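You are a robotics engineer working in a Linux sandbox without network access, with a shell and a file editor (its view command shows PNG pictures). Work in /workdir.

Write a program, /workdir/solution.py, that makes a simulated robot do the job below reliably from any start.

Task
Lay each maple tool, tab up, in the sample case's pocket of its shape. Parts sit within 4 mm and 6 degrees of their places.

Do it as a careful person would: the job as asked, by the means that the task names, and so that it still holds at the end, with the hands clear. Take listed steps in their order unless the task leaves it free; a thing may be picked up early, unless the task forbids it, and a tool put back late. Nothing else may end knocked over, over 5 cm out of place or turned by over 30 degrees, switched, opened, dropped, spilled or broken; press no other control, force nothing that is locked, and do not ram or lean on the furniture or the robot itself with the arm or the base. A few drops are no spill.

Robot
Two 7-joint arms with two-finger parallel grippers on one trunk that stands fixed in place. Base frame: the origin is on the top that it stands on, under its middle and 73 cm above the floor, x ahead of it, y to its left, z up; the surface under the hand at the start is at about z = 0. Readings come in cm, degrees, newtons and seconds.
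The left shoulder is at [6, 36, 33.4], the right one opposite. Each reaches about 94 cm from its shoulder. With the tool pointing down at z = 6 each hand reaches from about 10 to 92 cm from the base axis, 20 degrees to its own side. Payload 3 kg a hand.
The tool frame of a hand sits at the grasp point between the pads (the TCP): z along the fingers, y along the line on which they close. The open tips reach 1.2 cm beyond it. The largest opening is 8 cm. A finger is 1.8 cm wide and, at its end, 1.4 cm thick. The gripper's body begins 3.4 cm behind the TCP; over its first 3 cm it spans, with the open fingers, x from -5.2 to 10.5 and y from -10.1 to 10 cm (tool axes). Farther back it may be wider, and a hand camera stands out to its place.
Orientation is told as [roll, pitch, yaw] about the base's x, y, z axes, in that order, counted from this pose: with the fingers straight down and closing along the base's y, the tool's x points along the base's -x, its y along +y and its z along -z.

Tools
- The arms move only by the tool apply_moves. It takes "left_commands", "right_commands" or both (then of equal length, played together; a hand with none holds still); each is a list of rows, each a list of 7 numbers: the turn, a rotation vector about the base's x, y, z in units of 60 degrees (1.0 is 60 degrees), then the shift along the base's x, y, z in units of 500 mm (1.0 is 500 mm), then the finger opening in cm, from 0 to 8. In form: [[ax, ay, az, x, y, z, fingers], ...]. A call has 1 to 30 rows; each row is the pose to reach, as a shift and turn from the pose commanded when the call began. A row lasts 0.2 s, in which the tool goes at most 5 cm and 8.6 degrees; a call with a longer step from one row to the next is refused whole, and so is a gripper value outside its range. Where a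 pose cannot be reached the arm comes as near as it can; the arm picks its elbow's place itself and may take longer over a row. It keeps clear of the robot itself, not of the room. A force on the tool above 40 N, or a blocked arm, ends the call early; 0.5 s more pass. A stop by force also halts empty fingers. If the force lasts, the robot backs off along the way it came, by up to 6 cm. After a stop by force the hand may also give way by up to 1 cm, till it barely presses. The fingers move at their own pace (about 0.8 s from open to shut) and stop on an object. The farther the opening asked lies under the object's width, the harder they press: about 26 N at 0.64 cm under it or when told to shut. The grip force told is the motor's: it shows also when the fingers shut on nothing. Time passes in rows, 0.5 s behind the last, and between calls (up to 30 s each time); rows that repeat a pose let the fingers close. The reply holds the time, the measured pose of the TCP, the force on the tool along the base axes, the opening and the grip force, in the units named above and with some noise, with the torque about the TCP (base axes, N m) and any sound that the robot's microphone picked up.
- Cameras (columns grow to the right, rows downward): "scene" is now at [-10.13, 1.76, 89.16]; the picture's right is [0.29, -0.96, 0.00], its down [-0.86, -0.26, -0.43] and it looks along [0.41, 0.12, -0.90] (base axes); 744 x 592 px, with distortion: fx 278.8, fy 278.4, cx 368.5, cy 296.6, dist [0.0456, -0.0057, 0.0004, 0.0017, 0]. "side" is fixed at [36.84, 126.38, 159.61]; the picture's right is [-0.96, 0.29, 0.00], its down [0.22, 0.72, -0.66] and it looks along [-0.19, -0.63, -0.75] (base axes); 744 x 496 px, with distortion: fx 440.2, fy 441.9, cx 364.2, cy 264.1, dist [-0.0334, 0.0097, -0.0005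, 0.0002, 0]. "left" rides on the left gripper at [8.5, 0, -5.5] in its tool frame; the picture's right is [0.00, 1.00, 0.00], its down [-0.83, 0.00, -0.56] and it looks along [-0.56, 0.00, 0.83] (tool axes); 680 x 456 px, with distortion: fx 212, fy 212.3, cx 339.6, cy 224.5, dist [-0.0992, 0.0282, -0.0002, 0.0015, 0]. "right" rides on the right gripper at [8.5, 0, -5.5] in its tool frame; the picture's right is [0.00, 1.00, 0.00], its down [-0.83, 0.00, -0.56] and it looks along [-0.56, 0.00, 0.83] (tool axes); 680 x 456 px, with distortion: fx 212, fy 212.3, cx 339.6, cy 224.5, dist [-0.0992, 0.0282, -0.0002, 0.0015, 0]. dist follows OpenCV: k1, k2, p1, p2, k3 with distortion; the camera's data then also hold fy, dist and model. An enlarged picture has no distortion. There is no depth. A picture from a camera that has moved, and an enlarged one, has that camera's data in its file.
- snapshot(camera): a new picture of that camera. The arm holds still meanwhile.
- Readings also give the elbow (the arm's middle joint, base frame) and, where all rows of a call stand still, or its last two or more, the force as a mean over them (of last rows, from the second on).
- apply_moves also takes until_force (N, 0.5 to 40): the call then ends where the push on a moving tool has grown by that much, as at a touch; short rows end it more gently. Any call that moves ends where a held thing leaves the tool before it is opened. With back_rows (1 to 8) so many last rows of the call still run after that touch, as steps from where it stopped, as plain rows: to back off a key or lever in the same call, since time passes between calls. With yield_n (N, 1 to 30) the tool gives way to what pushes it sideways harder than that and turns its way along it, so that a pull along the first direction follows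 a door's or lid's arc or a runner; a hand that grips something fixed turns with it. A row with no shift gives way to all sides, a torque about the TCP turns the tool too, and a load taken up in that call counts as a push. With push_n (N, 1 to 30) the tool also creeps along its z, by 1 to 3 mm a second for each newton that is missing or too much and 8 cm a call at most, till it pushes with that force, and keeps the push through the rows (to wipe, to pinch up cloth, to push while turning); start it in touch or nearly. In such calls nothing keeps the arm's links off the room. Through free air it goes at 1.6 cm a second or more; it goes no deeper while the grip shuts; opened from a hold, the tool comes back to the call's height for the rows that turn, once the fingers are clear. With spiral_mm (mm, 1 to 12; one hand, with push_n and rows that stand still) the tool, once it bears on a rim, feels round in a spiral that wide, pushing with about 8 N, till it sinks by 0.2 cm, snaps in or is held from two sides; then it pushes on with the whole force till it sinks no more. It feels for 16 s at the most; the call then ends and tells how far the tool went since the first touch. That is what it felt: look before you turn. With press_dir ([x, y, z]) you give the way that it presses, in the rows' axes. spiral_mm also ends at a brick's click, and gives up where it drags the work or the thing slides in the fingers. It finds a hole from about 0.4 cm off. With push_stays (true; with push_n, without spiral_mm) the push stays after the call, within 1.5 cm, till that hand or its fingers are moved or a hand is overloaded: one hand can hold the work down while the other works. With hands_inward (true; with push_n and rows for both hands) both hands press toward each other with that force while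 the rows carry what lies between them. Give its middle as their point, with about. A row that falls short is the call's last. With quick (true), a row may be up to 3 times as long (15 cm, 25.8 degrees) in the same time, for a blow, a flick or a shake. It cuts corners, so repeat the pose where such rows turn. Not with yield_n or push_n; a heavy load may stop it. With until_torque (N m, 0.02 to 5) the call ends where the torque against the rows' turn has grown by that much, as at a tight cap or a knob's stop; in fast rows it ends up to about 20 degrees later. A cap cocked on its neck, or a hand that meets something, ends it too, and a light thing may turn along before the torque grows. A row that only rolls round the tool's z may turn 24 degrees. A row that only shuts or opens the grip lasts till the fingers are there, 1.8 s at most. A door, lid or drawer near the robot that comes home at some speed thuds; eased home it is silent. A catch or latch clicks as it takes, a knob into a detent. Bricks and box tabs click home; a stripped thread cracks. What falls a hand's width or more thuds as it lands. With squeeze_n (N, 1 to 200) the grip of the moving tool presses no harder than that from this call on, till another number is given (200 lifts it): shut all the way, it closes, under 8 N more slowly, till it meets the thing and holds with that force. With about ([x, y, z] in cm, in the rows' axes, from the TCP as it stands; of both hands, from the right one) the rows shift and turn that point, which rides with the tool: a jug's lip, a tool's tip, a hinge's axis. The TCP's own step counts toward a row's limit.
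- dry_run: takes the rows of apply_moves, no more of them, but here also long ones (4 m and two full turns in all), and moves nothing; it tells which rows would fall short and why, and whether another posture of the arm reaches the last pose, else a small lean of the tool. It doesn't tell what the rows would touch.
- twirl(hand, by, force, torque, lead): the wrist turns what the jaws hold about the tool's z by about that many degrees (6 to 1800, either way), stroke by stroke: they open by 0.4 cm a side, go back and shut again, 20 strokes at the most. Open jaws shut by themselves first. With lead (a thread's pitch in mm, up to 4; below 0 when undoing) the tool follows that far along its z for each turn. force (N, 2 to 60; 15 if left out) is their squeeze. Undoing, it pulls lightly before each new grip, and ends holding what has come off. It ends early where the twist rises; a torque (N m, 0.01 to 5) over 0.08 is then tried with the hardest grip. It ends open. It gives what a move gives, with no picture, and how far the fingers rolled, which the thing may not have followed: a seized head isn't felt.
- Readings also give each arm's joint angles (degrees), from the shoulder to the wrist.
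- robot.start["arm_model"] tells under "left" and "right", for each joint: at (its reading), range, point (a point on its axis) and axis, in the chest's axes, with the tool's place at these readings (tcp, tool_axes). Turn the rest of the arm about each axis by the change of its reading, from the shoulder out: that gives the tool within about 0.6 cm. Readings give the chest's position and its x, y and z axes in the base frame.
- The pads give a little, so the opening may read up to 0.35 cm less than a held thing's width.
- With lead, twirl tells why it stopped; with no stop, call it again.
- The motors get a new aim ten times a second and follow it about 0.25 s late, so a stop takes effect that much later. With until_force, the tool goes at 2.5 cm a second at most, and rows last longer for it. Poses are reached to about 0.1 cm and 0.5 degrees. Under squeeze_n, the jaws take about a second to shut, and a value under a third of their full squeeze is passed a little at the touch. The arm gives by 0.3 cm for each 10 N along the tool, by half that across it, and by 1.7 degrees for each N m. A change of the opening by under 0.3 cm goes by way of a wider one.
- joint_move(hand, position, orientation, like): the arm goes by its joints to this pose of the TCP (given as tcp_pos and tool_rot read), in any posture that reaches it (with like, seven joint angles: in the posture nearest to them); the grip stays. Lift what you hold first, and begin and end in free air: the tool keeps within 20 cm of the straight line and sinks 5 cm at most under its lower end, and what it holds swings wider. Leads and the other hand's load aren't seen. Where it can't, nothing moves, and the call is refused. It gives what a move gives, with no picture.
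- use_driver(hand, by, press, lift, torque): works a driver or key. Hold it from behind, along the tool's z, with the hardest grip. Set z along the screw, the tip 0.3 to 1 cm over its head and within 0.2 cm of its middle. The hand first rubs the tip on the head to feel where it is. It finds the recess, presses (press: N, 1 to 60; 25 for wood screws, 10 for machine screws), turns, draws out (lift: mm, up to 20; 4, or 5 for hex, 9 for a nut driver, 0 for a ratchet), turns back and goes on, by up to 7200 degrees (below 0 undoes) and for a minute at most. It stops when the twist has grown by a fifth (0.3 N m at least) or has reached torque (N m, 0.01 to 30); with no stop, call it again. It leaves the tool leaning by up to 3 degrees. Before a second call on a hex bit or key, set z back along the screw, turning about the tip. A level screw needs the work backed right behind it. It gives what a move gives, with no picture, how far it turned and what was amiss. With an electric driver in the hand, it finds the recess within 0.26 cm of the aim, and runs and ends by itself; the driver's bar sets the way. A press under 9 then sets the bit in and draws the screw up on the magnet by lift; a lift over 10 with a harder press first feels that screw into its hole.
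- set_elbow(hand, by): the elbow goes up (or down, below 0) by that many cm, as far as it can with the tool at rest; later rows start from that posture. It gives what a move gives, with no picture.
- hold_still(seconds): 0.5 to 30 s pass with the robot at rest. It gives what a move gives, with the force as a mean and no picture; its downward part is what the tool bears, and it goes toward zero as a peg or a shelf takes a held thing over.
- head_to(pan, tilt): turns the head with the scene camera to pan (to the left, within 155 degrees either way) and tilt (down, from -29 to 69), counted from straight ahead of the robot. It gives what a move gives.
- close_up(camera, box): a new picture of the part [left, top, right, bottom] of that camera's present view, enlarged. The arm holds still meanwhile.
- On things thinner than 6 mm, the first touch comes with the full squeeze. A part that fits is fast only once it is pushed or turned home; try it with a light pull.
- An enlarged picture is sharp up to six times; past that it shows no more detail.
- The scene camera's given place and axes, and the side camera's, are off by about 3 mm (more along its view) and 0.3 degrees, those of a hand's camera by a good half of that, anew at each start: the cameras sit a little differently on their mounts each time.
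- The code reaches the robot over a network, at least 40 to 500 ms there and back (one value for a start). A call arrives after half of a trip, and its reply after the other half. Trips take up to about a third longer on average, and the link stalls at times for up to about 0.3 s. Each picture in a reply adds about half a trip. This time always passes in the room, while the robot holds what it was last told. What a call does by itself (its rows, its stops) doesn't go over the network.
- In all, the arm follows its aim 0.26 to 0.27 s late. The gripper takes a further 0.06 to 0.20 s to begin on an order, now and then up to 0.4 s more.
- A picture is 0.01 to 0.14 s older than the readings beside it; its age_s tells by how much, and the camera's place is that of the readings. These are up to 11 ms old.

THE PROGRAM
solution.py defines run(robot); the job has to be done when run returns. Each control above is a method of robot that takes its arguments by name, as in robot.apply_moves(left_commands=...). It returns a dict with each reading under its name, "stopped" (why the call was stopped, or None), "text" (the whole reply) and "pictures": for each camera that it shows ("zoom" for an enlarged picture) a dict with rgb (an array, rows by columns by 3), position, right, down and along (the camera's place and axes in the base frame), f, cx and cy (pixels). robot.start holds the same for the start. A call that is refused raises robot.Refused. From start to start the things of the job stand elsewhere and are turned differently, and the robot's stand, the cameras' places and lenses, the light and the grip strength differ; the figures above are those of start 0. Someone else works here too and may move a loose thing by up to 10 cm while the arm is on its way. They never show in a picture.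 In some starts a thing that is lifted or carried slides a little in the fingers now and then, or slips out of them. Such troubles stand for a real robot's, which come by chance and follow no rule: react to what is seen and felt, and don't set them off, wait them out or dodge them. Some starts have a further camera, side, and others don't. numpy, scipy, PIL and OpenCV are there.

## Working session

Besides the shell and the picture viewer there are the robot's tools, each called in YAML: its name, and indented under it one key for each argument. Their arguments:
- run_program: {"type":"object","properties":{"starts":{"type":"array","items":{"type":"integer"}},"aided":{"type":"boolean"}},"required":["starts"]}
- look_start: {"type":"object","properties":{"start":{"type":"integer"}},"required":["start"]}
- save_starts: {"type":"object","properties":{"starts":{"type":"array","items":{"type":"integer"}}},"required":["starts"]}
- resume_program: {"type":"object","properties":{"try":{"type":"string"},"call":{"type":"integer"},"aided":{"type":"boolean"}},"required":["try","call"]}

Start 0 reads:
t: 0.0
left_tcp_pos: [40.95, 53.25, 26.53]
left_tool_rot: [0.0, 0.0, 0.0]
left_force: [0.2, -0.4, 0.2]
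left_ft_torque: [0.0, -0.01, -0.03]
left_gripper_width: 8.01
left_finger_force: 0.2
left_joint angles: [-29.6, -22.5, 3.4, 152.7, 1.7, 49.7, -27.5]
left_elbow: [2.18, 33.44, 65.8]
right_tcp_pos: [47.57, 9.59, 29.15]
right_tool_rot: [0.0, 0.0, 0.0]
right_force: [-0.7, 0.9, -1.1]
right_ft_torque: [-0.04, -0.05, -0.01]
right_gripper_width: 8.01
right_finger_force: 0.1
right_joint angles: [43.6, 13.9, 4.4, 106.5, -1.2, 59.7, 48.4]
right_elbow: [16.62, -24.92, 62.07]
chest position: [0.01, -0.0, 33.42]
chest axes: [[1.0, 0.0004, 0.0], [-0.0004, 1.0, 0.0], [0.0, 0.0, 1.0]]
head pan, tilt: [16.7, 64.5]
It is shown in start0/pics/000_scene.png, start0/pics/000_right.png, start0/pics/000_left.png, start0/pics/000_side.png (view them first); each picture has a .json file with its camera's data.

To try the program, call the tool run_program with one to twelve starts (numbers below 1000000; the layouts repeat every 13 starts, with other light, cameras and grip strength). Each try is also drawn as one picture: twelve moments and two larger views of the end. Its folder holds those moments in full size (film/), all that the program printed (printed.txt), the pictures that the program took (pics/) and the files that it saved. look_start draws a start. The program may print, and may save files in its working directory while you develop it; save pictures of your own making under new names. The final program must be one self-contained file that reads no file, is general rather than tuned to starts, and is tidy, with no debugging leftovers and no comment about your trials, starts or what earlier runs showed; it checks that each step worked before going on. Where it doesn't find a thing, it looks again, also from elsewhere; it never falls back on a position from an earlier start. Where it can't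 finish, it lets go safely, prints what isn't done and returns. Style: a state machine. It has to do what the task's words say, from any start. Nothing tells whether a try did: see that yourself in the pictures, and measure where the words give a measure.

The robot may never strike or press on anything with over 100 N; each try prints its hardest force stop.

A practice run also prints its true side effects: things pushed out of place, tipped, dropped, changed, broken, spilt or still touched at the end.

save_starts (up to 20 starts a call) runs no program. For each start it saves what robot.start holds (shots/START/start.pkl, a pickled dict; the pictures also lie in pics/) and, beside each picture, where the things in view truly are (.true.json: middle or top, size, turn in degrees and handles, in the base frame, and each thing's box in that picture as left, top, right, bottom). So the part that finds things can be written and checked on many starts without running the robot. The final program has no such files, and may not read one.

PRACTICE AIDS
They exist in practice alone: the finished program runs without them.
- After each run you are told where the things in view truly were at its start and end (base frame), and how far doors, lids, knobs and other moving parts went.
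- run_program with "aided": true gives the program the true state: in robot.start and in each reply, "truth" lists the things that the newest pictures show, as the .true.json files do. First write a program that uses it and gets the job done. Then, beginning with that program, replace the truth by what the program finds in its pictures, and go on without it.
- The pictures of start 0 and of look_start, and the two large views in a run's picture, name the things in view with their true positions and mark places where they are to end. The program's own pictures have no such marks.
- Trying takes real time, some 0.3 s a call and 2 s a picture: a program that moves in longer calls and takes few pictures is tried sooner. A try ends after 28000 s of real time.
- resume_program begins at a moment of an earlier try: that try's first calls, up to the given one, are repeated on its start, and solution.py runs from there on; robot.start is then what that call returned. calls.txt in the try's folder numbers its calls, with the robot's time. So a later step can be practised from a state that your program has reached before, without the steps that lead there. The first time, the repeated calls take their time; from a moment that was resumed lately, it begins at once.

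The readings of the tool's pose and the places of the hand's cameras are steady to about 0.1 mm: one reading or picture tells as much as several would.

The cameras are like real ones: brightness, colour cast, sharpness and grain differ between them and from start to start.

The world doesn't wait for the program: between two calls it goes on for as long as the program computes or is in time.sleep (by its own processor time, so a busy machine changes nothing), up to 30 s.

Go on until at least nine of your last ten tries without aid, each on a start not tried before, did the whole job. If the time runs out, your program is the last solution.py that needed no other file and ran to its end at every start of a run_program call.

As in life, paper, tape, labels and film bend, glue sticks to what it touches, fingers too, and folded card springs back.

```bash
cd /workdir; ls -laR . | head -50; for f in start0/pics/*.json; do echo $f; cat $f; echo; done; nproc; free -g; python3 -V
```

```text
.:
total 16
drwxr-xr-x  4 agent agent 4096 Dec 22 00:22 .
drwxr-xr-x 22 root  root  4096 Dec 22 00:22 ..
drwxr-xr-x  2 agent agent 4096 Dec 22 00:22 pics
drwxr-xr-x  3 agent agent 4096 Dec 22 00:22 start0

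./pics:
total 8
drwxr-xr-x 2 agent agent 4096 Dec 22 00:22 .
drwxr-xr-x 4 agent agent 4096 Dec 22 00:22 ..

./start0:
total 12
drwxr-xr-x 3 agent agent 4096 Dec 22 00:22 .
drwxr-xr-x 4 agent agent 4096 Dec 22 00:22 ..
drwxr-xr-x 2 agent agent 4096 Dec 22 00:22 pics

./start0/pics:
total 1864
drwxr-xr-x 2 agent agent   4096 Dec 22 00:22 .
drwxr-xr-x 3 agent agent   4096 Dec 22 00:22 ..
-rw-r--r-- 1 agent agent    271 Jan  1  1970 000_left.json
-rw-r--r-- 1 agent agent 364758 Jan  1  1970 000_left.png
-rw-r--r-- 1 agent agent    268 Jan  1  1970 000_right.json
-rw-r--r-- 1 agent agent 385281 Jan  1  1970 000_right.png
-rw-r--r-- 1 agent agent    273 Jan  1  1970 000_scene.json
-rw-r--r-- 1 agent agent 576324 Jan  1  1970 000_scene.png
-rw-r--r-- 1 agent agent    273 Jan  1  1970 000_side.json
-rw-r--r-- 1 agent agent 545121 Jan  1  1970 000_side.png
start0/pics/000_left.json
{"position": [32.49, 53.32, 32.06], "right": [-0.0026, 1.0, 0.0004], "down": [0.8273, 0.0018, 0.5619], "along": [0.5619, 0.0018, -0.8273], "f": 212.0, "cx": 339.6, "cy": 224.5, "fy": 212.3, "dist": [-0.0992, 0.0282, -0.0002, 0.0015, 0], "model": "radial", "age_s": 0.023}
start0/pics/000_right.json
{"position": [39.1, 9.69, 34.78], "right": [-0.0025, 1.0, 0.0003], "down": [0.8273, 0.0019, 0.5617], "along": [0.5617, 0.0016, -0.8273], "f": 212.0, "cx": 339.6, "cy": 224.5, "fy": 212.3, "dist": [-0.0992, 0.0282, -0.0002, 0.0015, 0], "model": "radial", "age_s": 0.03}
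start0/pics/000_scene.json
{"position": [-10.13, 1.76, 89.16], "right": [0.2879, -0.9577, 0.0], "down": [-0.8641, -0.2598, -0.4312], "along": [0.4129, 0.1241, -0.9023], "f": 278.8, "cx": 368.5, "cy": 296.6, "fy": 278.4, "dist": [0.0456, -0.0057, 0.0004, 0.0017, 0], "model": "radial", "age_s": 0.045}
start0/pics/000_side.json
{"position": [36.84, 126.38, 159.61], "right": [-0.957, 0.29, 0.0], "down": [0.2176, 0.7181, -0.6611], "along": [-0.1917, -0.6327, -0.7503], "f": 440.2, "cx": 364.2, "cy": 264.1, "fy": 441.9, "dist": [-0.0334, 0.0097, -0.0005, 0.0002, 0], "model": "radial", "age_s": 0.082}
2
               total        used        free      shared  buff/cache   available
Mem:               3           0           3           0           0           3
Swap:              0           0           0
Python 3.13.15
```

View /workdir/start0/pics/000_scene.png

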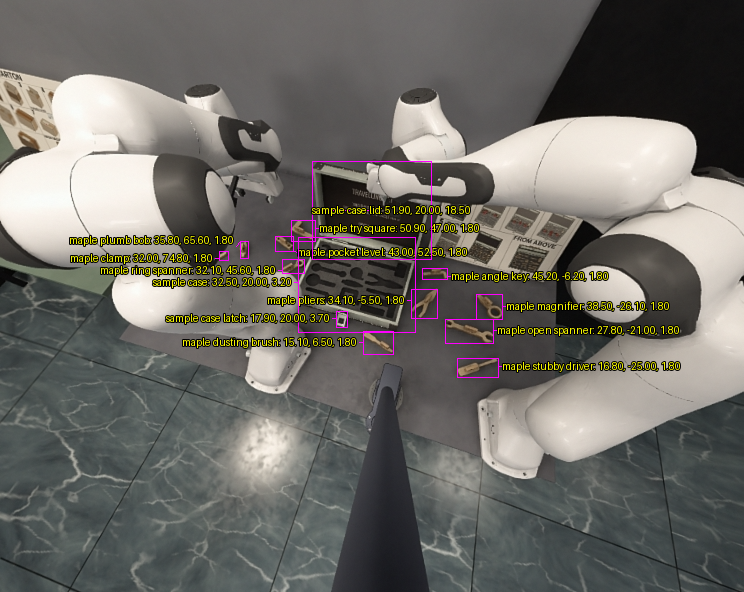

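View /workdir/start0/pics/000_right.png

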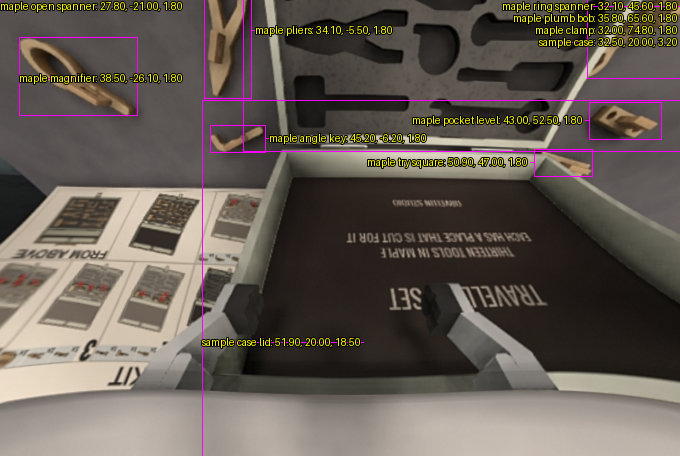

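View /workdir/start0/pics/000_left.png

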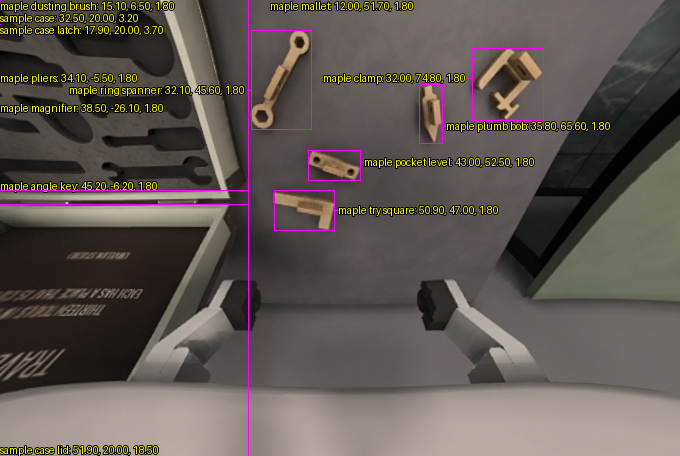

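View /workdir/start0/pics/000_side.png

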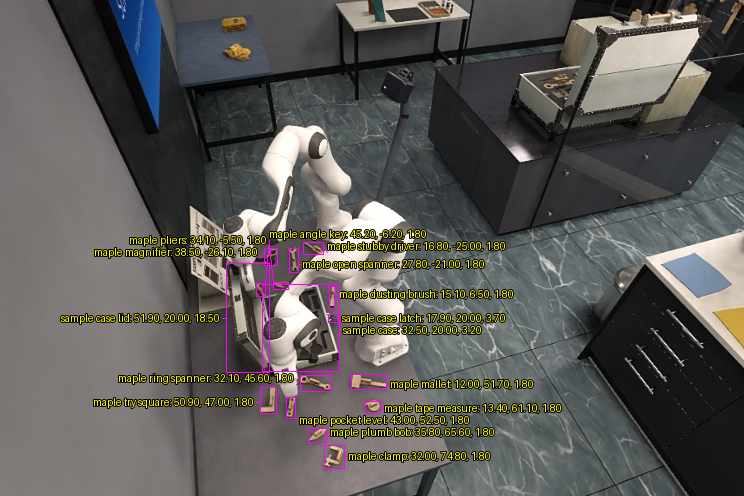

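save_starts:
  starts: [0,1,2,3,4,5,6,7,8,9,10,11,12]

```text
shots/0: start.pkl, pics/000_scene.true.json, pics/000_right.true.json, pics/000_left.true.json, pics/000_side.true.json
shots/1: start.pkl, pics/000_scene.true.json, pics/000_right.true.json, pics/000_left.true.json, pics/000_side.true.json
shots/2: start.pkl, pics/000_scene.true.json, pics/000_right.true.json, pics/000_left.true.json, pics/000_side.true.json
shots/3: start.pkl, pics/000_scene.true.json, pics/000_right.true.json, pics/000_left.true.json, pics/000_side.true.json
shots/4: start.pkl, pics/000_scene.true.json, pics/000_right.true.json, pics/000_left.true.json, pics/000_side.true.json
shots/5: start.pkl, pics/000_scene.true.json, pics/000_right.true.json, pics/000_left.true.json, pics/000_side.true.json
shots/6: start.pkl, pics/000_scene.true.json, pics/000_right.true.json, pics/000_left.true.json, pics/000_side.true.json
shots/7: start.pkl, pics/000_scene.true.json, pics/000_right.true.json, pics/000_left.true.json, pics/000_side.true.json
shots/8: start.pkl, pics/000_scene.true.json, pics/000_right.true.json, pics/000_left.true.json, pics/000_side.true.json
shots/9: start.pkl, pics/000_scene.true.json, pics/000_right.true.json, pics/000_left.true.json, pics/000_side.true.json
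shots/10: start.pkl, pics/000_scene.true.json, pics/000_right.true.json, pics/000_left.true.json, pics/000_side.true.json
shots/11: start.pkl, pics/000_scene.true.json, pics/000_right.true.json, pics/000_left.true.json, pics/000_side.true.json
shots/12: start.pkl, pics/000_scene.true.json, pics/000_right.true.json, pics/000_left.true.json, pics/000_side.true.json
```

```bash
cd /workdir; ls -R shots/0; cat shots/0/pics/000_scene.true.json; echo; python3 -c "
import pickle
d=pickle.load(open('shots/0/start.pkl','rb'))
for k,v in d.items():
    if k=='pictures':
        for c,p in v.items(): print(c,{a:(b if a!='rgb' else b.shape) for a,b in p.items()})
    else: print(k,':',v)
"; pip list 2>/dev/null
```

```text
shots/0:
pics
start.pkl

shots/0/pics:
000_left.json
000_left.png
000_left.true.json
000_right.json
000_right.png
000_right.true.json
000_scene.json
000_scene.png
000_scene.true.json
000_side.json
000_side.png
000_side.true.json
{"time_s": 0.0, "things": [{"name": "maple open spanner", "centre": [27.8, -21.0, 1.8], "size": [15.2, 3.8, 3.5], "yaw": 85.0, "tilt": 0, "foot_top_z": [0.0, 3.5], "box": [445, 319, 493, 343]}, {"name": "maple mallet", "centre": [12.0, 51.7, 1.8], "size": [13.4, 5.4, 3.5], "yaw": -26.0, "tilt": 0, "foot_top_z": [0.0, 3.5]}, {"name": "maple stubby driver", "centre": [16.8, -25.0, 1.8], "size": [13.0, 2.4, 3.5], "yaw": -55.0, "tilt": 0, "foot_top_z": [0.0, 3.5], "box": [457, 358, 498, 377]}, {"name": "maple tape measure", "centre": [13.4, 61.1, 1.8], "size": [5.1, 4.2, 3.5], "yaw": 9.0, "tilt": 0, "foot_top_z": [0.0, 3.5]}, {"name": "maple pliers", "centre": [34.1, -5.5, 1.8], "size": [12.6, 4.3, 3.5], "yaw": -24.0, "tilt": 0, "foot_top_z": [0.0, 3.5], "box": [411, 289, 437, 318]}, {"name": "maple ring spanner", "centre": [32.1, 45.6, 1.8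], "size": [12.5, 3.1, 3.5], "yaw": 144.0, "tilt": 0, "foot_top_z": [0.0, 3.5], "box": [282, 259, 304, 273]}, {"name": "maple plumb bob", "centre": [35.8, 65.6, 1.8], "size": [7.3, 1.9, 3.5], "yaw": 19.0, "tilt": 0, "foot_top_z": [0.0, 3.5], "box": [240, 241, 248, 258]}, {"name": "maple dusting brush", "centre": [15.1, 6.5, 1.8], "size": [11.0, 2.1, 3.5], "yaw": 72.0, "tilt": 0, "foot_top_z": [0.0, 3.5], "box": [363, 331, 393, 354]}, {"name": "maple magnifier", "centre": [38.5, -26.1, 1.8], "size": [10.1, 4.6, 3.5], "yaw": 52.0, "tilt": 0, "foot_top_z": [0.0, 3.5], "box": [476, 294, 502, 319]}, {"name": "maple clamp", "centre": [32.0, 74.8, 1.8], "size": [7.0, 5.0, 3.5], "yaw": 57.0, "tilt": 0, "foot_top_z": [0.0, 3.5], "box": [219, 251, 228, 260]}, {"name": "maple try square", "centre": [50.9, 47.0, 1.8], "size": [10.0, 5.4, 3.5], "yaw": 78.0, "tilt": 0, "foot_top_z": [0.0, 3.5], "box": [291, 220, 315, 241]}, {"name": "maple angle key", "centre": [45.2, -6.2, 1.8], "size": [8.3, 3.0, 3.5], "yaw": -67.0, "tilt": 0, "foot_top_z": [0.0, 3.5], "box": [422, 268, 447, 279]}, {"name": "maple pocket level", "centre": [43.0, 52.5, 1.8], "size": [7.6, 2.0, 3.5], "yaw": 70.0, "tilt": 0, "foot_top_z": [0.0, 3.5], "box": [275, 236, 293, 251]}, {"name": "sample case lid", "centre": [51.9, 20.0, 18.5], "handles": [[55.7, 20.0, 17.6]], "moves": "turns", "axis": [0.0, 1.0, 0.0], "pivot": [46.0, 20.0, 6.5], "now": 102.0, "shut_open": [0.0, 102.0], "box": [312, 161, 431, 259]}, {"name": "sample case", "centre": [32.5, 20.0, 3.2], "size": [36.0, 26.2, 6.4], "yaw": -90.0, "tilt": 0, "foot_top_z": [0.0, 6.4], "box": [298, 237, 415, 332]}, {"name": "sample case latch", "centre": [17.9, 20.0, 3.7], "handles": [[17.0, 20.0, 2.3]], "moves": "turns", "axis": [0.0, -1.0, 0.0], "pivot": [19.8, 20.0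, 5.2], "now": 125.0, "shut_open": [0.0, 125.0], "box": [336, 311, 347, 327]}]}
stopped : None
text : t: 0.0
left_tcp_pos: [40.95, 53.25, 26.53]
left_tool_rot: [0.0, 0.0, 0.0]
left_force: [0.2, -0.4, 0.2]
left_ft_torque: [0.0, -0.01, -0.03]
left_gripper_width: 8.01
left_finger_force: 0.2
left_joint angles: [-29.6, -22.5, 3.4, 152.7, 1.7, 49.7, -27.5]
left_elbow: [2.18, 33.44, 65.8]
right_tcp_pos: [47.57, 9.59, 29.15]
right_tool_rot: [0.0, 0.0, 0.0]
right_force: [-0.7, 0.9, -1.1]
right_ft_torque: [-0.04, -0.05, -0.01]
right_gripper_width: 8.01
right_finger_force: 0.1
right_joint angles: [43.6, 13.9, 4.4, 106.5, -1.2, 59.7, 48.4]
right_elbow: [16.62, -24.92, 62.07]
chest position: [0.01, -0.0, 33.42]
chest axes: [[1.0, 0.0004, 0.0], [-0.0004, 1.0, 0.0], [0.0, 0.0, 1.0]]
head pan, tilt: [16.7, 64.5]
t : 0.0
left_tcp_pos : [40.95, 53.25, 26.53]
left_tool_rot : [0.0, 0.0, 0.0]
left_force : [0.2, -0.4, 0.2]
left_ft_torque : [0.0, -0.01, -0.03]
left_gripper_width : 8.01
left_finger_force : 0.2
left_joint angles : [-29.6, -22.5, 3.4, 152.7, 1.7, 49.7, -27.5]
left_elbow : [2.18, 33.44, 65.8]
right_tcp_pos : [47.57, 9.59, 29.15]
right_tool_rot : [0.0, 0.0, 0.0]
right_force : [-0.7, 0.9, -1.1]
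right_ft_torque : [-0.04, -0.05, -0.01]
right_gripper_width : 8.01
right_finger_force : 0.1
right_joint angles : [43.6, 13.9, 4.4, 106.5, -1.2, 59.7, 48.4]
right_elbow : [16.62, -24.92, 62.07]
chest position : [0.01, -0.0, 33.42]
chest axes : [[1.0, 0.0004, 0.0], [-0.0004, 1.0, 0.0], [0.0, 0.0, 1.0]]
head pan, tilt : [16.7, 64.5]
scene {'position': array([-10.13,   1.76,  89.16]), 'right': array([ 0.2879, -0.9577,  0.    ]), 'down': array([-0.8641, -0.2598, -0.4312]), 'along': array([ 0.4129,  0.1241, -0.9023]), 'f': 278.8, 'cx': 368.5, 'cy': 296.6, 'fy': 278.4, 'dist': array([ 0.0456, -0.0057,  0.0004,  0.0017,  0.    ]), 'model': 'radial', 'age_s': 0.045, 'rgb': (592, 744, 3)}
right {'position': array([39.1 ,  9.69, 34.78]), 'right': array([-2.5e-03,  1.0e+00,  3.0e-04]), 'down': array([0.8273, 0.0019, 0.5617]), 'along': array([ 0.5617,  0.0016, -0.8273]), 'f': 212.0, 'cx': 339.6, 'cy': 224.5, 'fy': 212.3, 'dist': array([-0.0992,  0.0282, -0.0002,  0.0015,  0.    ]), 'model': 'radial', 'age_s': 0.03, 'rgb': (456, 680, 3)}
left {'position': array([32.49, 53.32, 32.06]), 'right': array([-2.6e-03,  1.0e+00,  4.0e-04]), 'down': array([0.8273, 0.0018, 0.5619]), 'along': array([ 0.5619,  0.0018, -0.8273]), 'f': 212.0, 'cx': 339.6, 'cy': 224.5, 'fy': 212.3, 'dist': array([-0.0992,  0.0282, -0.0002,  0.0015,  0.    ]), 'model': 'radial', 'age_s': 0.023, 'rgb': (456, 680, 3)}
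side {'position': array([ 36.84, 126.38, 159.61]), 'right': array([-0.957,  0.29 ,  0.   ]), 'down': array([ 0.2176,  0.7181, -0.6611]), 'along': array([-0.1917, -0.6327, -0.7503]), 'f': 440.2, 'cx': 364.2, 'cy': 264.1, 'fy': 441.9, 'dist': array([-0.0334,  0.0097, -0.0005,  0.0002,  0.    ]), 'model': 'radial', 'age_s': 0.082, 'rgb': (496, 744, 3)}
arm_model : {'left': {'at': [-29.59, -22.49, 3.41, 152.72, 1.7, 49.75, -27.53], 'range': [[-164.0, 164.0], [-99.0, 99.0], [-164.0, 164.0], [6.0, 174.0], [-164.0, 164.0], [-33.0, 179.0], [-209.0, 119.0]], 'point': [[6.0, 36.0, 0.0], [6.0, 36.0, 0.0], [-4.51, 30.03, 29.2], [2.35, 33.36, 32.35], [33.17, 49.16, 13.83], [33.17, 49.16, 13.83], [40.97, 53.23, 3.13]], 'axis': [[0.0, 0.0, -1.0], [-0.4939, 0.8695, 0.0], [0.3326, 0.1889, -0.924], [-0.4453, 0.8951, 0.0227], [-0.6766, -0.353, 0.6462], [-0.4625, 0.8866, 0.0], [0.0001, 0.0, 1.0]], 'slides': [False, False, False, False, False, False, False], 'tcp': [40.97, 53.23, -6.87], 'tool_axes': [[-1.0, -0.0003, 0.0001], [-0.0003, 1.0, 0.0], [-0.0001, 0.0, -1.0]]}, 'right': {'at': [43.56, 13.86, 4.4, 106.47, -1.22, 59.72, 48.42], 'range': [[-164.0, 164.0], [-99.0, 99.0], [-164.0, 164.0], [6.0, 174.0], [-164.0, 164.0], [-33.0, 179.0], [-209.0, 119.0]], 'point': [[6.0, -36.0, 0.0], [6.0, -36.0, 0.0], [11.48, -30.79, 30.68], [16.84, -24.82, 28.71], [41.72, 2.99, 16.48], [41.72, 2.99, 16.48], [47.56, 9.57, 5.78]], 'axis': [[0.0, 0.0, 1.0], [-0.6891, 0.7247, 0.0], [0.1735, 0.165, 0.9709], [-0.741, 0.6712, 0.0184], [0.5729, 0.6462, -0.5042], [-0.7483, 0.6634, 0.0], [0.0, 0.0, -1.0]], 'slides': [False, False, False, False, False, False, False], 'tcp': [47.56, 9.57, -4.22], 'tool_axes': [[-1.0, -0.0004, 0.0], [-0.0004, 1.0, 0.0], [0.0, 0.0, -1.0]]}}
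```

```bash
cd /workdir; python3 -c "
import pickle,json,glob
import numpy as np
for s in range(13):
    d=pickle.load(open(f'shots/{s}/start.pkl','rb'))
    print('=====',s,list(d['pictures']),d['left_tcp_pos'],d['right_tcp_pos'],d['left_tool_rot'],d['right_tool_rot'],d['chest position'],d['head pan, tilt'],d['arm_model']['left']['point'][0],d['arm_model']['right']['point'][0])
    for c,p in d['pictures'].items(): print('   ',c,p['rgb'].shape,p['position'],p['f'],p['dist'])
    T={}
    for f in glob.glob(f'shots/{s}/pics/*.true.json'):
        for t in json.load(open(f))['things']: T[t['name']]=t
    for n,t in sorted(T.items()): print('  ',n,t['centre'],t.get('size'),t.get('yaw'),t.get('now',''),t.get('pivot',''))
"; python3 -c "
import cv2,scipy,numpy;print(cv2.__version__,scipy.__version__,numpy.__version__)
try:
    import matplotlib;print('mpl')
except Exception as e: print(e)"; which gcc g++
```

```text
===== 0 ['scene', 'right', 'left', 'side'] [40.95, 53.25, 26.53] [47.57, 9.59, 29.15] [0.0, 0.0, 0.0] [0.0, 0.0, 0.0] [0.01, -0.0, 33.42] [16.7, 64.5] [6.0, 36.0, 0.0] [6.0, -36.0, 0.0]
    scene (592, 744, 3) [-10.13   1.76  89.16] 278.8 [ 0.0456 -0.0057  0.0004  0.0017  0.    ]
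    right (456, 680, 3) [39.1   9.69 34.78] 212.0 [-0.0992  0.0282 -0.0002  0.0015  0.    ]
    left (456, 680, 3) [32.49 53.32 32.06] 212.0 [-0.0992  0.0282 -0.0002  0.0015  0.    ]
    side (496, 744, 3) [ 36.84 126.38 159.61] 440.2 [-0.0334  0.0097 -0.0005  0.0002  0.    ]
   maple angle key [45.2, -6.2, 1.8] [8.3, 3.0, 3.5] -67.0  
   maple clamp [32.0, 74.8, 1.8] [7.0, 5.0, 3.5] 57.0  
   maple dusting brush [15.1, 6.5, 1.8] [11.0, 2.1, 3.5] 72.0  
   maple magnifier [38.5, -26.1, 1.8] [10.1, 4.6, 3.5] 52.0  
   maple mallet [12.0, 51.7, 1.8] [13.4, 5.4, 3.5] -26.0  
   maple open spanner [27.8, -21.0, 1.8] [15.2, 3.8, 3.5] 85.0  
   maple pliers [34.1, -5.5, 1.8] [12.6, 4.3, 3.5] -24.0  
   maple plumb bob [35.8, 65.6, 1.8] [7.3, 1.9, 3.5] 19.0  
   maple pocket level [43.0, 52.5, 1.8] [7.6, 2.0, 3.5] 70.0  
   maple ring spanner [32.1, 45.6, 1.8] [12.5, 3.1, 3.5] 144.0  
   maple stubby driver [16.8, -25.0, 1.8] [13.0, 2.4, 3.5] -55.0  
   maple tape measure [13.4, 61.1, 1.8] [5.1, 4.2, 3.5] 9.0  
   maple try square [50.9, 47.0, 1.8] [10.0, 5.4, 3.5] 78.0  
   sample case [32.5, 20.0, 3.2] [36.0, 26.2, 6.4] -90.0  
   sample case latch [17.9, 20.0, 3.7] None None 125.0 [19.8, 20.0, 5.2]
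   sample case lid [51.9, 20.0, 18.5] None None 102.0 [46.0, 20.0, 6.5]
===== 1 ['scene', 'right', 'left', 'side'] [58.14, 21.24, 26.71] [61.56, -20.0, 28.85] [0.0, 0.0, 0.0] [0.0, 0.0, 0.0] [0.0, -0.02, 33.4] [-18.4, 65.6] [6.0, 36.0, 0.0] [6.0, -36.0, 0.0]
    scene (592, 744, 3) [-10.31  -1.9   89.04] 270.0 [ 0.0456 -0.0057  0.0004  0.0017  0.    ]
    right (456, 680, 3) [ 53.14 -20.07  34.43] 212.0 [-0.0992  0.0282 -0.0002  0.0015  0.    ]
    left (456, 680, 3) [49.7  21.15 32.23] 212.0 [-0.0992  0.0282 -0.0002  0.0015  0.    ]
    side (496, 744, 3) [  40.18 -193.51  120.38] 389.3 [-0.0334  0.0097 -0.0005  0.0002  0.    ]
   leaflet [64.4, -53.7, 13.3] [42.0, 19.3, 26.5] -93.0  
   maple angle key [24.1, -51.1, 1.8] [8.3, 3.0, 3.5] -123.0  
   maple clamp [14.2, -3.1, 1.8] [7.0, 5.0, 3.5] 96.0  
   maple dusting brush [52.8, -25.3, 1.8] [11.0, 2.1, 3.5] -55.0  
   maple magnifier [36.8, -59.6, 1.8] [10.1, 4.6, 3.5] -59.0  
   maple mallet [4.6, 20.1, 1.8] [13.4, 5.4, 3.5] -108.0  
   maple open spanner [21.9, -36.6, 1.8] [15.2, 3.8, 3.5] 150.0  
   maple pliers [35.6, -40.7, 1.8] [12.6, 4.3, 3.5] -93.0  
   maple plumb bob [35.0, 33.4, 1.8] [7.3, 1.9, 3.5] 85.0  
   maple pocket level [59.0, -4.4, 1.8] [7.6, 2.0, 3.5] -92.0  
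   maple ring spanner [19.5, 16.9, 1.8] [12.5, 3.1, 3.5] -31.0  
   maple stubby driver [11.6, -50.9, 1.8] [13.0, 2.4, 3.5] -120.0  
   maple tape measure [18.7, 29.6, 1.8] [5.1, 4.2, 3.5] 45.0  
   maple try square [41.9, 14.9, 1.8] [10.0, 5.4, 3.5] -80.0  
   sample case [32.5, -10.0, 3.2] [36.0, 26.2, 6.4] -90.0  
   sample case lid [51.9, -10.0, 18.5] None None 102.0 [46.0, -10.0, 6.5]
===== 2 ['scene', 'right', 'left', 'side'] [43.41, 51.26, 29.08] [41.04, 0.45, 26.26] [0.0, 0.0, 0.0] [0.0, 0.0, 0.0] [0.02, 0.01, 33.4] [16.6, 63.7] [6.0, 36.0, 0.0] [6.0, -36.0, 0.0]
    scene (592, 744, 3) [-10.03   1.78  89.24] 342.7 [ 0.0456 -0.0057  0.0004  0.0017  0.    ]
    right (456, 680, 3) [32.62  0.42 31.85] 212.0 [-0.0992  0.0282 -0.0002  0.0015  0.    ]
    left (456, 680, 3) [35.   51.25 34.59] 212.0 [-0.0992  0.0282 -0.0002  0.0015  0.    ]
    side (496, 744, 3) [ 28.64  98.27 147.65] 370.8 [-0.0334  0.0097 -0.0005  0.0002  0.    ]
   leaflet [64.3, -22.1, 13.3] [42.0, 19.3, 26.5] -89.0  
   maple angle key [9.7, -9.3, 1.8] [8.3, 3.0, 3.5] 69.0  
   maple clamp [40.1, 57.5, 1.8] [7.0, 5.0, 3.5] 6.0  
   maple dusting brush [41.0, -22.6, 1.8] [11.0, 2.1, 3.5] -13.0  
   maple magnifier [30.0, -29.2, 1.8] [10.1, 4.6, 3.5] 4.0  
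   maple mallet [24.6, 49.4, 1.8] [13.4, 5.4, 3.5] 70.0  
   maple open spanner [17.8, -24.1, 1.8] [15.2, 3.8, 3.5] -106.0  
   maple pliers [43.6, -6.3, 1.8] [12.6, 4.3, 3.5] -74.0  
   maple plumb bob [55.5, 62.8, 1.8] [7.3, 1.9, 3.5] -108.0  
   maple pocket level [39.4, 71.6, 1.8] [7.6, 2.0, 3.5] 141.0  
   maple ring spanner [8.5, 13.9, 1.8] [12.5, 3.1, 3.5] 87.0  
   maple stubby driver [33.4, -11.3, 1.8] [13.0, 2.4, 3.5] 74.0  
   maple tape measure [27.9, 66.4, 1.8] [5.1, 4.2, 3.5] -59.0  
   maple try square [47.4, 47.2, 1.8] [10.0, 5.4, 3.5] -98.0  
   sample case [32.5, 20.0, 3.2] [36.0, 26.2, 6.4] -90.0  
   sample case lid [51.9, 20.0, 18.5] None None 102.0 [46.0, 20.0, 6.5]
===== 3 ['scene', 'right', 'left', 'side'] [42.29, 54.99, 36.94] [47.59, 9.45, 28.81] [0.0, 0.0, 0.0] [0.0, 0.0, 0.0] [-0.0, -0.01, 33.41] [8.8, 67.7] [6.0, 36.0, 0.0] [6.0, -36.0, 0.0]
    scene (592, 744, 3) [-10.33   0.87  88.82] 292.6 [ 0.0456 -0.0057  0.0004  0.0017  0.    ]
    right (456, 680, 3) [39.07  9.53 34.39] 212.0 [-0.0992  0.0282 -0.0002  0.0015  0.    ]
    left (456, 680, 3) [33.8  55.08 42.48] 212.0 [-0.0992  0.0282 -0.0002  0.0015  0.    ]
    side (496, 744, 3) [-106.23  133.41  133.33] 446.5 [-0.0334  0.0097 -0.0005  0.0002  0.    ]
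   maple angle key [28.8, -34.6, 1.8] [8.3, 3.0, 3.5] -10.0  
   maple clamp [25.9, 62.9, 1.8] [7.0, 5.0, 3.5] -103.0  
   maple dusting brush [37.3, -22.8, 1.8] [11.0, 2.1, 3.5] 0.0  
   maple magnifier [39.4, -44.5, 1.8] [10.1, 4.6, 3.5] -72.0  
   maple mallet [8.1, 21.0, 1.8] [13.4, 5.4, 3.5] -116.0  
   maple open spanner [4.4, -15.3, 1.8] [15.2, 3.8, 3.5] 4.0  
   maple pliers [45.3, -14.4, 1.8] [12.6, 4.3, 3.5] -3.0  
   maple plumb bob [43.3, 54.5, 1.8] [7.3, 1.9, 3.5] 76.0  
   maple pocket level [57.8, 28.9, 1.8] [7.6, 2.0, 3.5] 107.0  
   maple ring spanner [34.1, 47.2, 1.8] [12.5, 3.1, 3.5] 88.0  
   maple stubby driver [24.1, -20.3, 1.8] [13.0, 2.4, 3.5] 72.0  
   maple tape measure [36.5, 36.4, 1.8] [5.1, 4.2, 3.5] 21.0  
   maple try square [20.4, 51.3, 1.8] [10.0, 5.4, 3.5] 58.0  
   sample case [32.5, 10.0, 3.2] [36.0, 26.2, 6.4] -90.0  
   sample case latch [17.9, 10.0, 3.7] None None 125.0 [19.8, 10.0, 5.2]
   sample case lid [51.9, 10.0, 18.5] None None 102.0 [46.0, 10.0, 6.5]
===== 4 ['scene', 'right', 'left', 'side'] [39.17, 54.59, 28.72] [41.06, 0.51, 27.15] [0.0, 0.0, 0.1] [0.0, 0.0, 0.0] [0.01, 0.01, 33.42] [0.3, 62.6] [6.0, 36.0, 0.0] [6.0, -36.0, 0.0]
    scene (592, 744, 3) [-9.630e+00  2.000e-02  8.936e+01] 346.8 [ 0.0456 -0.0057  0.0004  0.0017  0.    ]
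    right (456, 680, 3) [32.58  0.41 32.74] 212.0 [-0.0992  0.0282 -0.0002  0.0015  0.    ]
    left (456, 680, 3) [30.67 54.46 34.25] 212.0 [-0.0992  0.0282 -0.0002  0.0015  0.    ]
    side (496, 744, 3) [-143.92  113.39  142.11] 453.3 [-0.0334  0.0097 -0.0005  0.0002  0.    ]
   maple angle key [33.6, -50.9, 1.8] [8.3, 3.0, 3.5] 121.0  
   maple clamp [26.2, 49.3, 1.8] [7.0, 5.0, 3.5] -84.0  
   maple dusting brush [44.3, -31.9, 1.8] [11.0, 2.1, 3.5] -9.0  
   maple magnifier [47.3, -42.1, 1.8] [10.1, 4.6, 3.5] 33.0  
   maple mallet [12.2, 5.9, 1.8] [13.4, 5.4, 3.5] 81.0  
   maple open spanner [22.8, -35.2, 1.8] [15.2, 3.8, 3.5] -91.0  
   maple pliers [30.0, -29.2, 1.8] [12.6, 4.3, 3.5] -95.0  
   maple plumb bob [30.4, 39.2, 1.8] [7.3, 1.9, 3.5] 46.0  
   maple pocket level [54.0, 46.3, 1.8] [7.6, 2.0, 3.5] -119.0  
   maple ring spanner [49.2, 31.6, 1.8] [12.5, 3.1, 3.5] -59.0  
   maple stubby driver [11.8, -21.8, 1.8] [13.0, 2.4, 3.5] 123.0  
   maple tape measure [20.9, 27.6, 1.8] [5.1, 4.2, 3.5] 15.0  
   maple try square [39.9, 31.0, 1.8] [10.0, 5.4, 3.5] -84.0  
   sample case [32.5, 0.0, 3.2] [36.0, 26.2, 6.4] -90.0  
   sample case latch [17.9, 0.0, 3.7] None None 125.0 [19.8, 0.0, 5.2]
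   sample case lid [51.9, 0.0, 18.5] None None 102.0 [46.0, 0.0, 6.5]
===== 5 ['scene', 'right', 'left', 'side'] [40.68, 53.44, 36.37] [55.73, 5.3, 26.93] [0.0, 0.0, 0.0] [0.0, 0.0, 0.0] [0.01, 0.0, 33.41] [-12.3, 63.6] [6.0, 36.0, 0.0] [6.0, -36.0, 0.0]
    scene (592, 744, 3) [-9.9  -1.34 89.25] 315.8 [ 0.0456 -0.0057  0.0004  0.0017  0.    ]
    right (456, 680, 3) [47.15  5.35 32.51] 212.0 [-0.0992  0.0282 -0.0002  0.0015  0.    ]
    left (456, 680, 3) [32.14 53.52 41.9 ] 212.0 [-0.0992  0.0282 -0.0002  0.0015  0.    ]
    side (496, 744, 3) [-214.06 -206.56  150.84] 435.9 [-0.0334  0.0097 -0.0005  0.0002  0.    ]
   maple angle key [20.0, -53.1, 1.8] [8.3, 3.0, 3.5] 108.0  
   maple clamp [34.7, 38.2, 1.8] [7.0, 5.0, 3.5] -86.0  
   maple dusting brush [1.9, -20.4, 1.8] [11.0, 2.1, 3.5] 139.0  
   maple magnifier [8.9, -60.2, 1.8] [10.1, 4.6, 3.5] 179.0  
   maple mallet [5.3, 22.1, 1.8] [13.4, 5.4, 3.5] -143.0  
   maple open spanner [24.5, -34.5, 1.8] [15.2, 3.8, 3.5] 113.0  
   maple pliers [33.0, -52.6, 1.8] [12.6, 4.3, 3.5] -32.0  
   maple plumb bob [23.0, 34.1, 1.8] [7.3, 1.9, 3.5] 173.0  
   maple pocket level [53.4, 26.8, 1.8] [7.6, 2.0, 3.5] -110.0  
   maple ring spanner [52.6, 18.1, 1.8] [12.5, 3.1, 3.5] 176.0  
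   maple stubby driver [33.2, -35.1, 1.8] [13.0, 2.4, 3.5] -101.0  
   maple tape measure [26.3, 48.3, 1.8] [5.1, 4.2, 3.5] -117.0  
   maple try square [31.1, 23.3, 1.8] [10.0, 5.4, 3.5] -89.0  
   sample case [27.5, -5.0, 3.2] [36.0, 26.2, 6.4] -90.0  
   sample case lid [46.9, -5.0, 18.5] None None 102.0 [41.0, -5.0, 6.5]
===== 6 ['scene', 'right', 'left', 'side'] [64.46, 25.77, 31.45] [63.93, -27.01, 28.95] [0.0, 0.0, 0.0] [0.0, 0.0, 0.0] [-0.01, 0.0, 33.4] [-24.2, 60.7] [6.0, 36.0, 0.0] [6.0, -36.0, 0.0]
    scene (592, 744, 3) [-9.99 -2.7  89.57] 332.6 [ 0.0456 -0.0057  0.0004  0.0017  0.    ]
    right (456, 680, 3) [ 55.54 -26.99  34.56] 212.0 [-0.0992  0.0282 -0.0002  0.0015  0.    ]
    left (456, 680, 3) [56.06 25.8  37.  ] 212.0 [-0.0992  0.0282 -0.0002  0.0015  0.    ]
    side (496, 744, 3) [  27.66 -207.55  147.65] 436.0 [-0.0334  0.0097 -0.0005  0.0002  0.    ]
   leaflet [65.1, -58.6, 13.3] [42.0, 19.3, 26.5] -90.0  
   maple angle key [28.1, -64.1, 1.8] [8.3, 3.0, 3.5] -174.0  
   maple clamp [12.9, 13.8, 1.8] [7.0, 5.0, 3.5] -2.0  
   maple dusting brush [46.1, -45.1, 1.8] [11.0, 2.1, 3.5] 145.0  
   maple magnifier [36.6, -56.7, 1.8] [10.1, 4.6, 3.5] 2.0  
   maple mallet [12.2, -15.9, 1.8] [13.4, 5.4, 3.5] 110.0  
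   maple open spanner [33.3, -73.1, 1.8] [15.2, 3.8, 3.5] 153.0  
   maple pliers [25.3, -49.5, 1.8] [12.6, 4.3, 3.5] -63.0  
   maple plumb bob [38.3, 27.0, 1.8] [7.3, 1.9, 3.5] 111.0  
   maple pocket level [50.1, 18.7, 1.8] [7.6, 2.0, 3.5] -71.0  
   maple ring spanner [36.1, 7.6, 1.8] [12.5, 3.1, 3.5] 119.0  
   maple stubby driver [9.6, -55.3, 1.8] [13.0, 2.4, 3.5] -123.0  
   maple tape measure [15.1, 23.4, 1.8] [5.1, 4.2, 3.5] 30.0  
   maple try square [52.6, 4.9, 1.8] [10.0, 5.4, 3.5] 12.0  
   sample case [32.5, -20.0, 3.2] [36.0, 26.2, 6.4] -90.0  
   sample case lid [51.9, -20.0, 18.5] None None 102.0 [46.0, -20.0, 6.5]
===== 7 ['scene', 'right', 'left', 'side'] [42.43, 48.93, 36.97] [48.42, 3.25, 31.01] [0.0, 0.0, 0.0] [0.0, 0.0, 0.0] [0.01, 0.01, 33.4] [22.0, 62.9] [6.0, 36.0, 0.0] [6.0, -36.0, 0.0]
    scene (592, 744, 3) [-10.13   2.37  89.33] 372.7 [ 0.0456 -0.0057  0.0004  0.0017  0.    ]
    right (456, 680, 3) [39.99  3.28 36.58] 212.0 [-0.0992  0.0282 -0.0002  0.0015  0.    ]
    left (456, 680, 3) [34.   48.94 42.49] 212.0 [-0.0992  0.0282 -0.0002  0.0015  0.    ]
    side (496, 744, 3) [ 36.87  92.47 143.36] 368.6 [-0.0334  0.0097 -0.0005  0.0002  0.    ]
   leaflet [66.6, -24.8, 13.3] [42.0, 19.3, 26.5] -91.0  
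   maple angle key [19.4, -24.8, 1.8] [8.3, 3.0, 3.5] 37.0  
   maple clamp [54.8, 40.0, 1.8] [7.0, 5.0, 3.5] 113.0  
   maple dusting brush [42.7, -25.9, 1.8] [11.0, 2.1, 3.5] 63.0  
   maple magnifier [47.6, -7.1, 1.8] [10.1, 4.6, 3.5] 48.0  
   maple mallet [7.0, 57.5, 1.8] [13.4, 5.4, 3.5] -168.0  
   maple open spanner [14.8, -8.0, 1.8] [15.2, 3.8, 3.5] 103.0  
   maple pliers [33.3, -22.9, 1.8] [12.6, 4.3, 3.5] -99.0  
   maple plumb bob [24.3, 48.5, 1.8] [7.3, 1.9, 3.5] -33.0  
   maple pocket level [43.7, 53.1, 1.8] [7.6, 2.0, 3.5] -177.0  
   maple ring spanner [62.0, 53.1, 1.8] [12.5, 3.1, 3.5] 114.0  
   maple stubby driver [32.6, -9.5, 1.8] [13.0, 2.4, 3.5] 0.0  
   maple tape measure [13.0, 25.4, 1.8] [5.1, 4.2, 3.5] -73.0  
   maple try square [36.1, 43.2, 1.8] [10.0, 5.4, 3.5] -180.0  
   sample case [32.5, 20.0, 3.2] [36.0, 26.2, 6.4] -90.0  
   sample case lid [51.9, 20.0, 18.5] None None 102.0 [46.0, 20.0, 6.5]
===== 8 ['scene', 'right', 'left', 'side'] [45.05, 49.83, 35.69] [54.88, 7.57, 34.5] [0.0, 0.0, 0.0] [0.0, 0.0, 0.0] [-0.0, 0.01, 33.39] [-4.7, 62.8] [6.0, 36.0, 0.0] [6.0, -36.0, 0.0]
    scene (592, 744, 3) [-9.68 -0.52 89.34] 370.9 [ 0.0456 -0.0057  0.0004  0.0017  0.    ]
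    right (456, 680, 3) [46.29  7.43 40.13] 212.0 [-0.0992  0.0282 -0.0002  0.0015  0.    ]
    left (456, 680, 3) [36.45 49.74 41.23] 212.0 [-0.0992  0.0282 -0.0002  0.0015  0.    ]
    side (496, 744, 3) [  51.11 -205.53  152.75] 479.4 [-0.0334  0.0097 -0.0005  0.0002  0.    ]
   maple angle key [19.6, -36.9, 1.8] [8.3, 3.0, 3.5] -63.0  
   maple clamp [45.7, 34.5, 1.8] [7.0, 5.0, 3.5] 91.0  
   maple dusting brush [22.7, -25.8, 1.8] [11.0, 2.1, 3.5] -124.0  
   maple magnifier [19.5, -50.6, 1.8] [10.1, 4.6, 3.5] 78.0  
   maple mallet [21.7, 45.8, 1.8] [13.4, 5.4, 3.5] 3.0  
   maple open spanner [11.9, -21.5, 1.8] [15.2, 3.8, 3.5] -78.0  
   maple pliers [38.6, -31.1, 1.8] [12.6, 4.3, 3.5] -71.0  
   maple plumb bob [42.3, 23.6, 1.8] [7.3, 1.9, 3.5] -8.0  
   maple pocket level [17.5, 24.1, 1.8] [7.6, 2.0, 3.5] -35.0  
   maple ring spanner [31.1, 28.5, 1.8] [12.5, 3.1, 3.5] 85.0  
   maple stubby driver [41.3, -47.3, 1.8] [13.0, 2.4, 3.5] -53.0  
   maple tape measure [5.6, 23.0, 1.8] [5.1, 4.2, 3.5] 4.0  
   maple try square [48.6, 47.1, 1.8] [10.0, 5.4, 3.5] 159.0  
   sample case [32.5, 0.0, 3.2] [36.0, 26.2, 6.4] -90.0  
   sample case lid [51.9, 0.0, 18.5] None None 102.0 [46.0, 0.0, 6.5]
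===== 9 ['scene', 'right', 'left', 'side'] [46.25, 48.73, 29.05] [48.51, -0.58, 36.47] [0.0, 0.0, 0.0] [0.0, 0.0, 0.0] [-0.01, 0.01, 33.4] [4.1, 64.3] [6.0, 36.0, 0.0] [6.0, -36.0, 0.0]
    scene (592, 744, 3) [-9.86  0.44 89.18] 337.7 [ 0.0456 -0.0057  0.0004  0.0017  0.    ]
    right (456, 680, 3) [40.12 -0.6  42.06] 212.0 [-0.0992  0.0282 -0.0002  0.0015  0.    ]
    left (456, 680, 3) [37.82 48.71 34.56] 212.0 [-0.0992  0.0282 -0.0002  0.0015  0.    ]
    side (496, 744, 3) [-144.52  102.62  147.75] 448.8 [-0.0334  0.0097 -0.0005  0.0002  0.    ]
   maple angle key [50.0, -19.5, 1.8] [8.3, 3.0, 3.5] 70.0  
   maple clamp [52.1, 49.4, 1.8] [7.0, 5.0, 3.5] 137.0  
   maple dusting brush [9.4, -21.3, 1.8] [11.0, 2.1, 3.5] -50.0  
   maple magnifier [40.3, -40.6, 1.8] [10.1, 4.6, 3.5] -160.0  
   maple mallet [11.8, 23.6, 1.8] [13.4, 5.4, 3.5] 2.0  
   maple open spanner [22.9, -30.0, 1.8] [15.2, 3.8, 3.5] -82.0  
   maple pliers [35.6, -28.3, 1.8] [12.6, 4.3, 3.5] 84.0  
   maple plumb bob [56.9, 36.8, 1.8] [7.3, 1.9, 3.5] -15.0  
   maple pocket level [56.1, 7.7, 1.8] [7.6, 2.0, 3.5] -46.0  
   maple ring spanner [61.7, 24.8, 1.8] [12.5, 3.1, 3.5] 125.0  
   maple stubby driver [29.1, -29.0, 1.8] [13.0, 2.4, 3.5] 93.0  
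   maple tape measure [28.3, 43.0, 1.8] [5.1, 4.2, 3.5] -143.0  
   maple try square [38.5, 32.5, 1.8] [10.0, 5.4, 3.5] -49.0  
   sample case [32.5, 0.0, 3.2] [36.0, 26.2, 6.4] -90.0  
   sample case latch [17.9, 0.0, 3.7] None None 125.0 [19.8, 0.0, 5.2]
   sample case lid [51.9, 0.0, 18.5] None None 102.0 [46.0, 0.0, 6.5]
===== 10 ['scene', 'right', 'left', 'side'] [41.47, 50.34, 36.94] [47.74, 8.66, 29.79] [0.0, 0.0, 0.0] [0.0, 0.0, 0.0] [-0.0, -0.02, 33.41] [19.2, 67.5] [6.0, 36.0, 0.0] [6.0, -36.0, 0.0]
    scene (592, 744, 3) [-10.57   1.89  88.84] 346.0 [ 0.0456 -0.0057  0.0004  0.0017  0.    ]
    right (456, 680, 3) [39.35  8.71 35.41] 212.0 [-0.0992  0.0282 -0.0002  0.0015  0.    ]
    left (456, 680, 3) [33.05 50.39 42.5 ] 212.0 [-0.0992  0.0282 -0.0002  0.0015  0.    ]
    side (496, 744, 3) [ 55.64 134.85 143.04] 486.1 [-0.0334  0.0097 -0.0005  0.0002  0.    ]
   leaflet [65.8, -13.0, 13.3] [42.0, 19.3, 26.5] -89.0  
   maple angle key [34.1, -31.2, 1.8] [8.3, 3.0, 3.5] 162.0  
   maple clamp [36.8, 54.6, 1.8] [7.0, 5.0, 3.5] -113.0  
   maple dusting brush [43.6, -6.8, 1.8] [11.0, 2.1, 3.5] -74.0  
   maple magnifier [38.2, -21.6, 1.8] [10.1, 4.6, 3.5] 101.0  
   maple mallet [22.3, 46.4, 1.8] [13.4, 5.4, 3.5] -19.0  
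   maple open spanner [14.0, -1.9, 1.8] [15.2, 3.8, 3.5] -95.0  
   maple pliers [32.8, -9.7, 1.8] [12.6, 4.3, 3.5] -27.0  
   maple plumb bob [51.8, 65.9, 1.8] [7.3, 1.9, 3.5] -21.0  
   maple pocket level [37.9, 67.8, 1.8] [7.6, 2.0, 3.5] 129.0  
   maple ring spanner [2.8, 53.5, 1.8] [12.5, 3.1, 3.5] 158.0  
   maple stubby driver [2.5, -15.2, 1.8] [13.0, 2.4, 3.5] -71.0  
   maple tape measure [24.9, 59.0, 1.8] [5.1, 4.2, 3.5] 48.0  
   maple try square [46.4, 48.2, 1.8] [10.0, 5.4, 3.5] -85.0  
   sample case [32.5, 20.0, 3.2] [36.0, 26.2, 6.4] -90.0  
   sample case lid [51.9, 20.0, 18.5] None None 102.0 [46.0, 20.0, 6.5]
===== 11 ['scene', 'right', 'left', 'side'] [41.2, 53.05, 36.33] [41.02, 1.48, 27.79] [0.0, 0.0, 0.0] [0.0, 0.0, 0.0] [-0.01, -0.01, 33.4] [-1.6, 64.9] [6.0, 36.0, 0.0] [6.0, -36.0, 0.0]
    scene (592, 744, 3) [-9.92 -0.17 89.11] 315.3 [ 0.0456 -0.0057  0.0004  0.0017  0.    ]
    right (456, 680, 3) [32.61  1.42 33.37] 212.0 [-0.0992  0.0282 -0.0002  0.0015  0.    ]
    left (456, 680, 3) [32.75 52.98 41.89] 212.0 [-0.0992  0.0282 -0.0002  0.0015  0.    ]
    side (496, 744, 3) [-207.57 -198.04  161.98] 410.8 [-0.0334  0.0097 -0.0005  0.0002  0.    ]
   maple angle key [21.5, -53.3, 1.8] [8.3, 3.0, 3.5] 8.0  
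   maple clamp [50.0, 40.0, 1.8] [7.0, 5.0, 3.5] 36.0  
   maple dusting brush [43.6, -31.8, 1.8] [11.0, 2.1, 3.5] 166.0  
   maple magnifier [39.1, -50.9, 1.8] [10.1, 4.6, 3.5] -3.0  
   maple mallet [26.6, 34.7, 1.8] [13.4, 5.4, 3.5] 172.0  
   maple open spanner [8.6, -16.1, 1.8] [15.2, 3.8, 3.5] 107.0  
   maple pliers [43.9, -22.6, 1.8] [12.6, 4.3, 3.5] 177.0  
   maple plumb bob [42.8, 23.1, 1.8] [7.3, 1.9, 3.5] 138.0  
   maple pocket level [30.9, 24.8, 1.8] [7.6, 2.0, 3.5] -174.0  
   maple ring spanner [8.6, 18.2, 1.8] [12.5, 3.1, 3.5] -25.0  
   maple stubby driver [32.3, -32.8, 1.8] [13.0, 2.4, 3.5] 101.0  
   maple tape measure [29.8, 52.2, 1.8] [5.1, 4.2, 3.5] -48.0  
   maple try square [65.4, 25.7, 1.8] [10.0, 5.4, 3.5] 82.0  
   sample case [32.5, 0.0, 3.2] [36.0, 26.2, 6.4] -90.0  
   sample case latch [17.9, 0.0, 3.7] None None 125.0 [19.8, 0.0, 5.2]
   sample case lid [51.9, 0.0, 18.5] None None 102.0 [46.0, 0.0, 6.5]
===== 12 ['scene', 'right', 'left', 'side'] [59.1, 34.19, 30.57] [67.68, -14.89, 29.23] [0.0, 0.0, 0.0] [0.0, 0.0, 0.0] [0.01, -0.0, 33.39] [-9.2, 65.2] [6.0, 36.0, 0.0] [6.0, -36.0, 0.0]
    scene (592, 744, 3) [-10.03  -0.96  89.08] 368.4 [ 0.0456 -0.0057  0.0004  0.0017  0.    ]
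    right (456, 680, 3) [ 59.11 -14.85  34.81] 212.0 [-0.0992  0.0282 -0.0002  0.0015  0.    ]
    left (456, 680, 3) [50.55 34.26 36.11] 212.0 [-0.0992  0.0282 -0.0002  0.0015  0.    ]
    side (496, 744, 3) [-76.76 107.29 154.85] 440.3 [-0.0334  0.0097 -0.0005  0.0002  0.    ]
   leaflet [61.1, -48.1, 13.3] [42.0, 19.3, 26.5] -83.0  
   maple angle key [5.5, -23.1, 1.8] [8.3, 3.0, 3.5] -54.0  
   maple clamp [33.0, 42.3, 1.8] [7.0, 5.0, 3.5] 82.0  
   maple dusting brush [42.3, -37.6, 1.8] [11.0, 2.1, 3.5] -87.0  
   maple magnifier [38.3, -57.0, 1.8] [10.1, 4.6, 3.5] -84.0  
   maple mallet [20.6, 25.6, 1.8] [13.4, 5.4, 3.5] 40.0  
   maple open spanner [22.0, -56.0, 1.8] [15.2, 3.8, 3.5] -153.0  
   maple pliers [26.6, -38.5, 1.8] [12.6, 4.3, 3.5] -160.0  
   maple plumb bob [62.4, 24.8, 1.8] [7.3, 1.9, 3.5] -82.0  
   maple pocket level [43.3, 15.4, 1.8] [7.6, 2.0, 3.5] 155.0  
   maple ring spanner [39.1, 26.7, 1.8] [12.5, 3.1, 3.5] 66.0  
   maple stubby driver [37.2, -36.6, 1.8] [13.0, 2.4, 3.5] 99.0  
   maple tape measure [10.8, 6.6, 1.8] [5.1, 4.2, 3.5] -13.0  
   maple try square [54.3, 12.4, 1.8] [10.0, 5.4, 3.5] 53.0  
   sample case [32.5, -10.0, 3.2] [36.0, 26.2, 6.4] -90.0  
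   sample case lid [51.9, -10.0, 18.5] None None 102.0 [46.0, -10.0, 6.5]
4.12.0 1.16.1 2.3.5
No module named 'matplotlib'which: no gcc in (/usr/local/sbin:/usr/local/bin:/usr/sbin:/usr/bin:/sbin:/bin)
which: no g++ in (/usr/local/sbin:/usr/local/bin:/usr/sbin:/usr/bin:/sbin:/bin)
```

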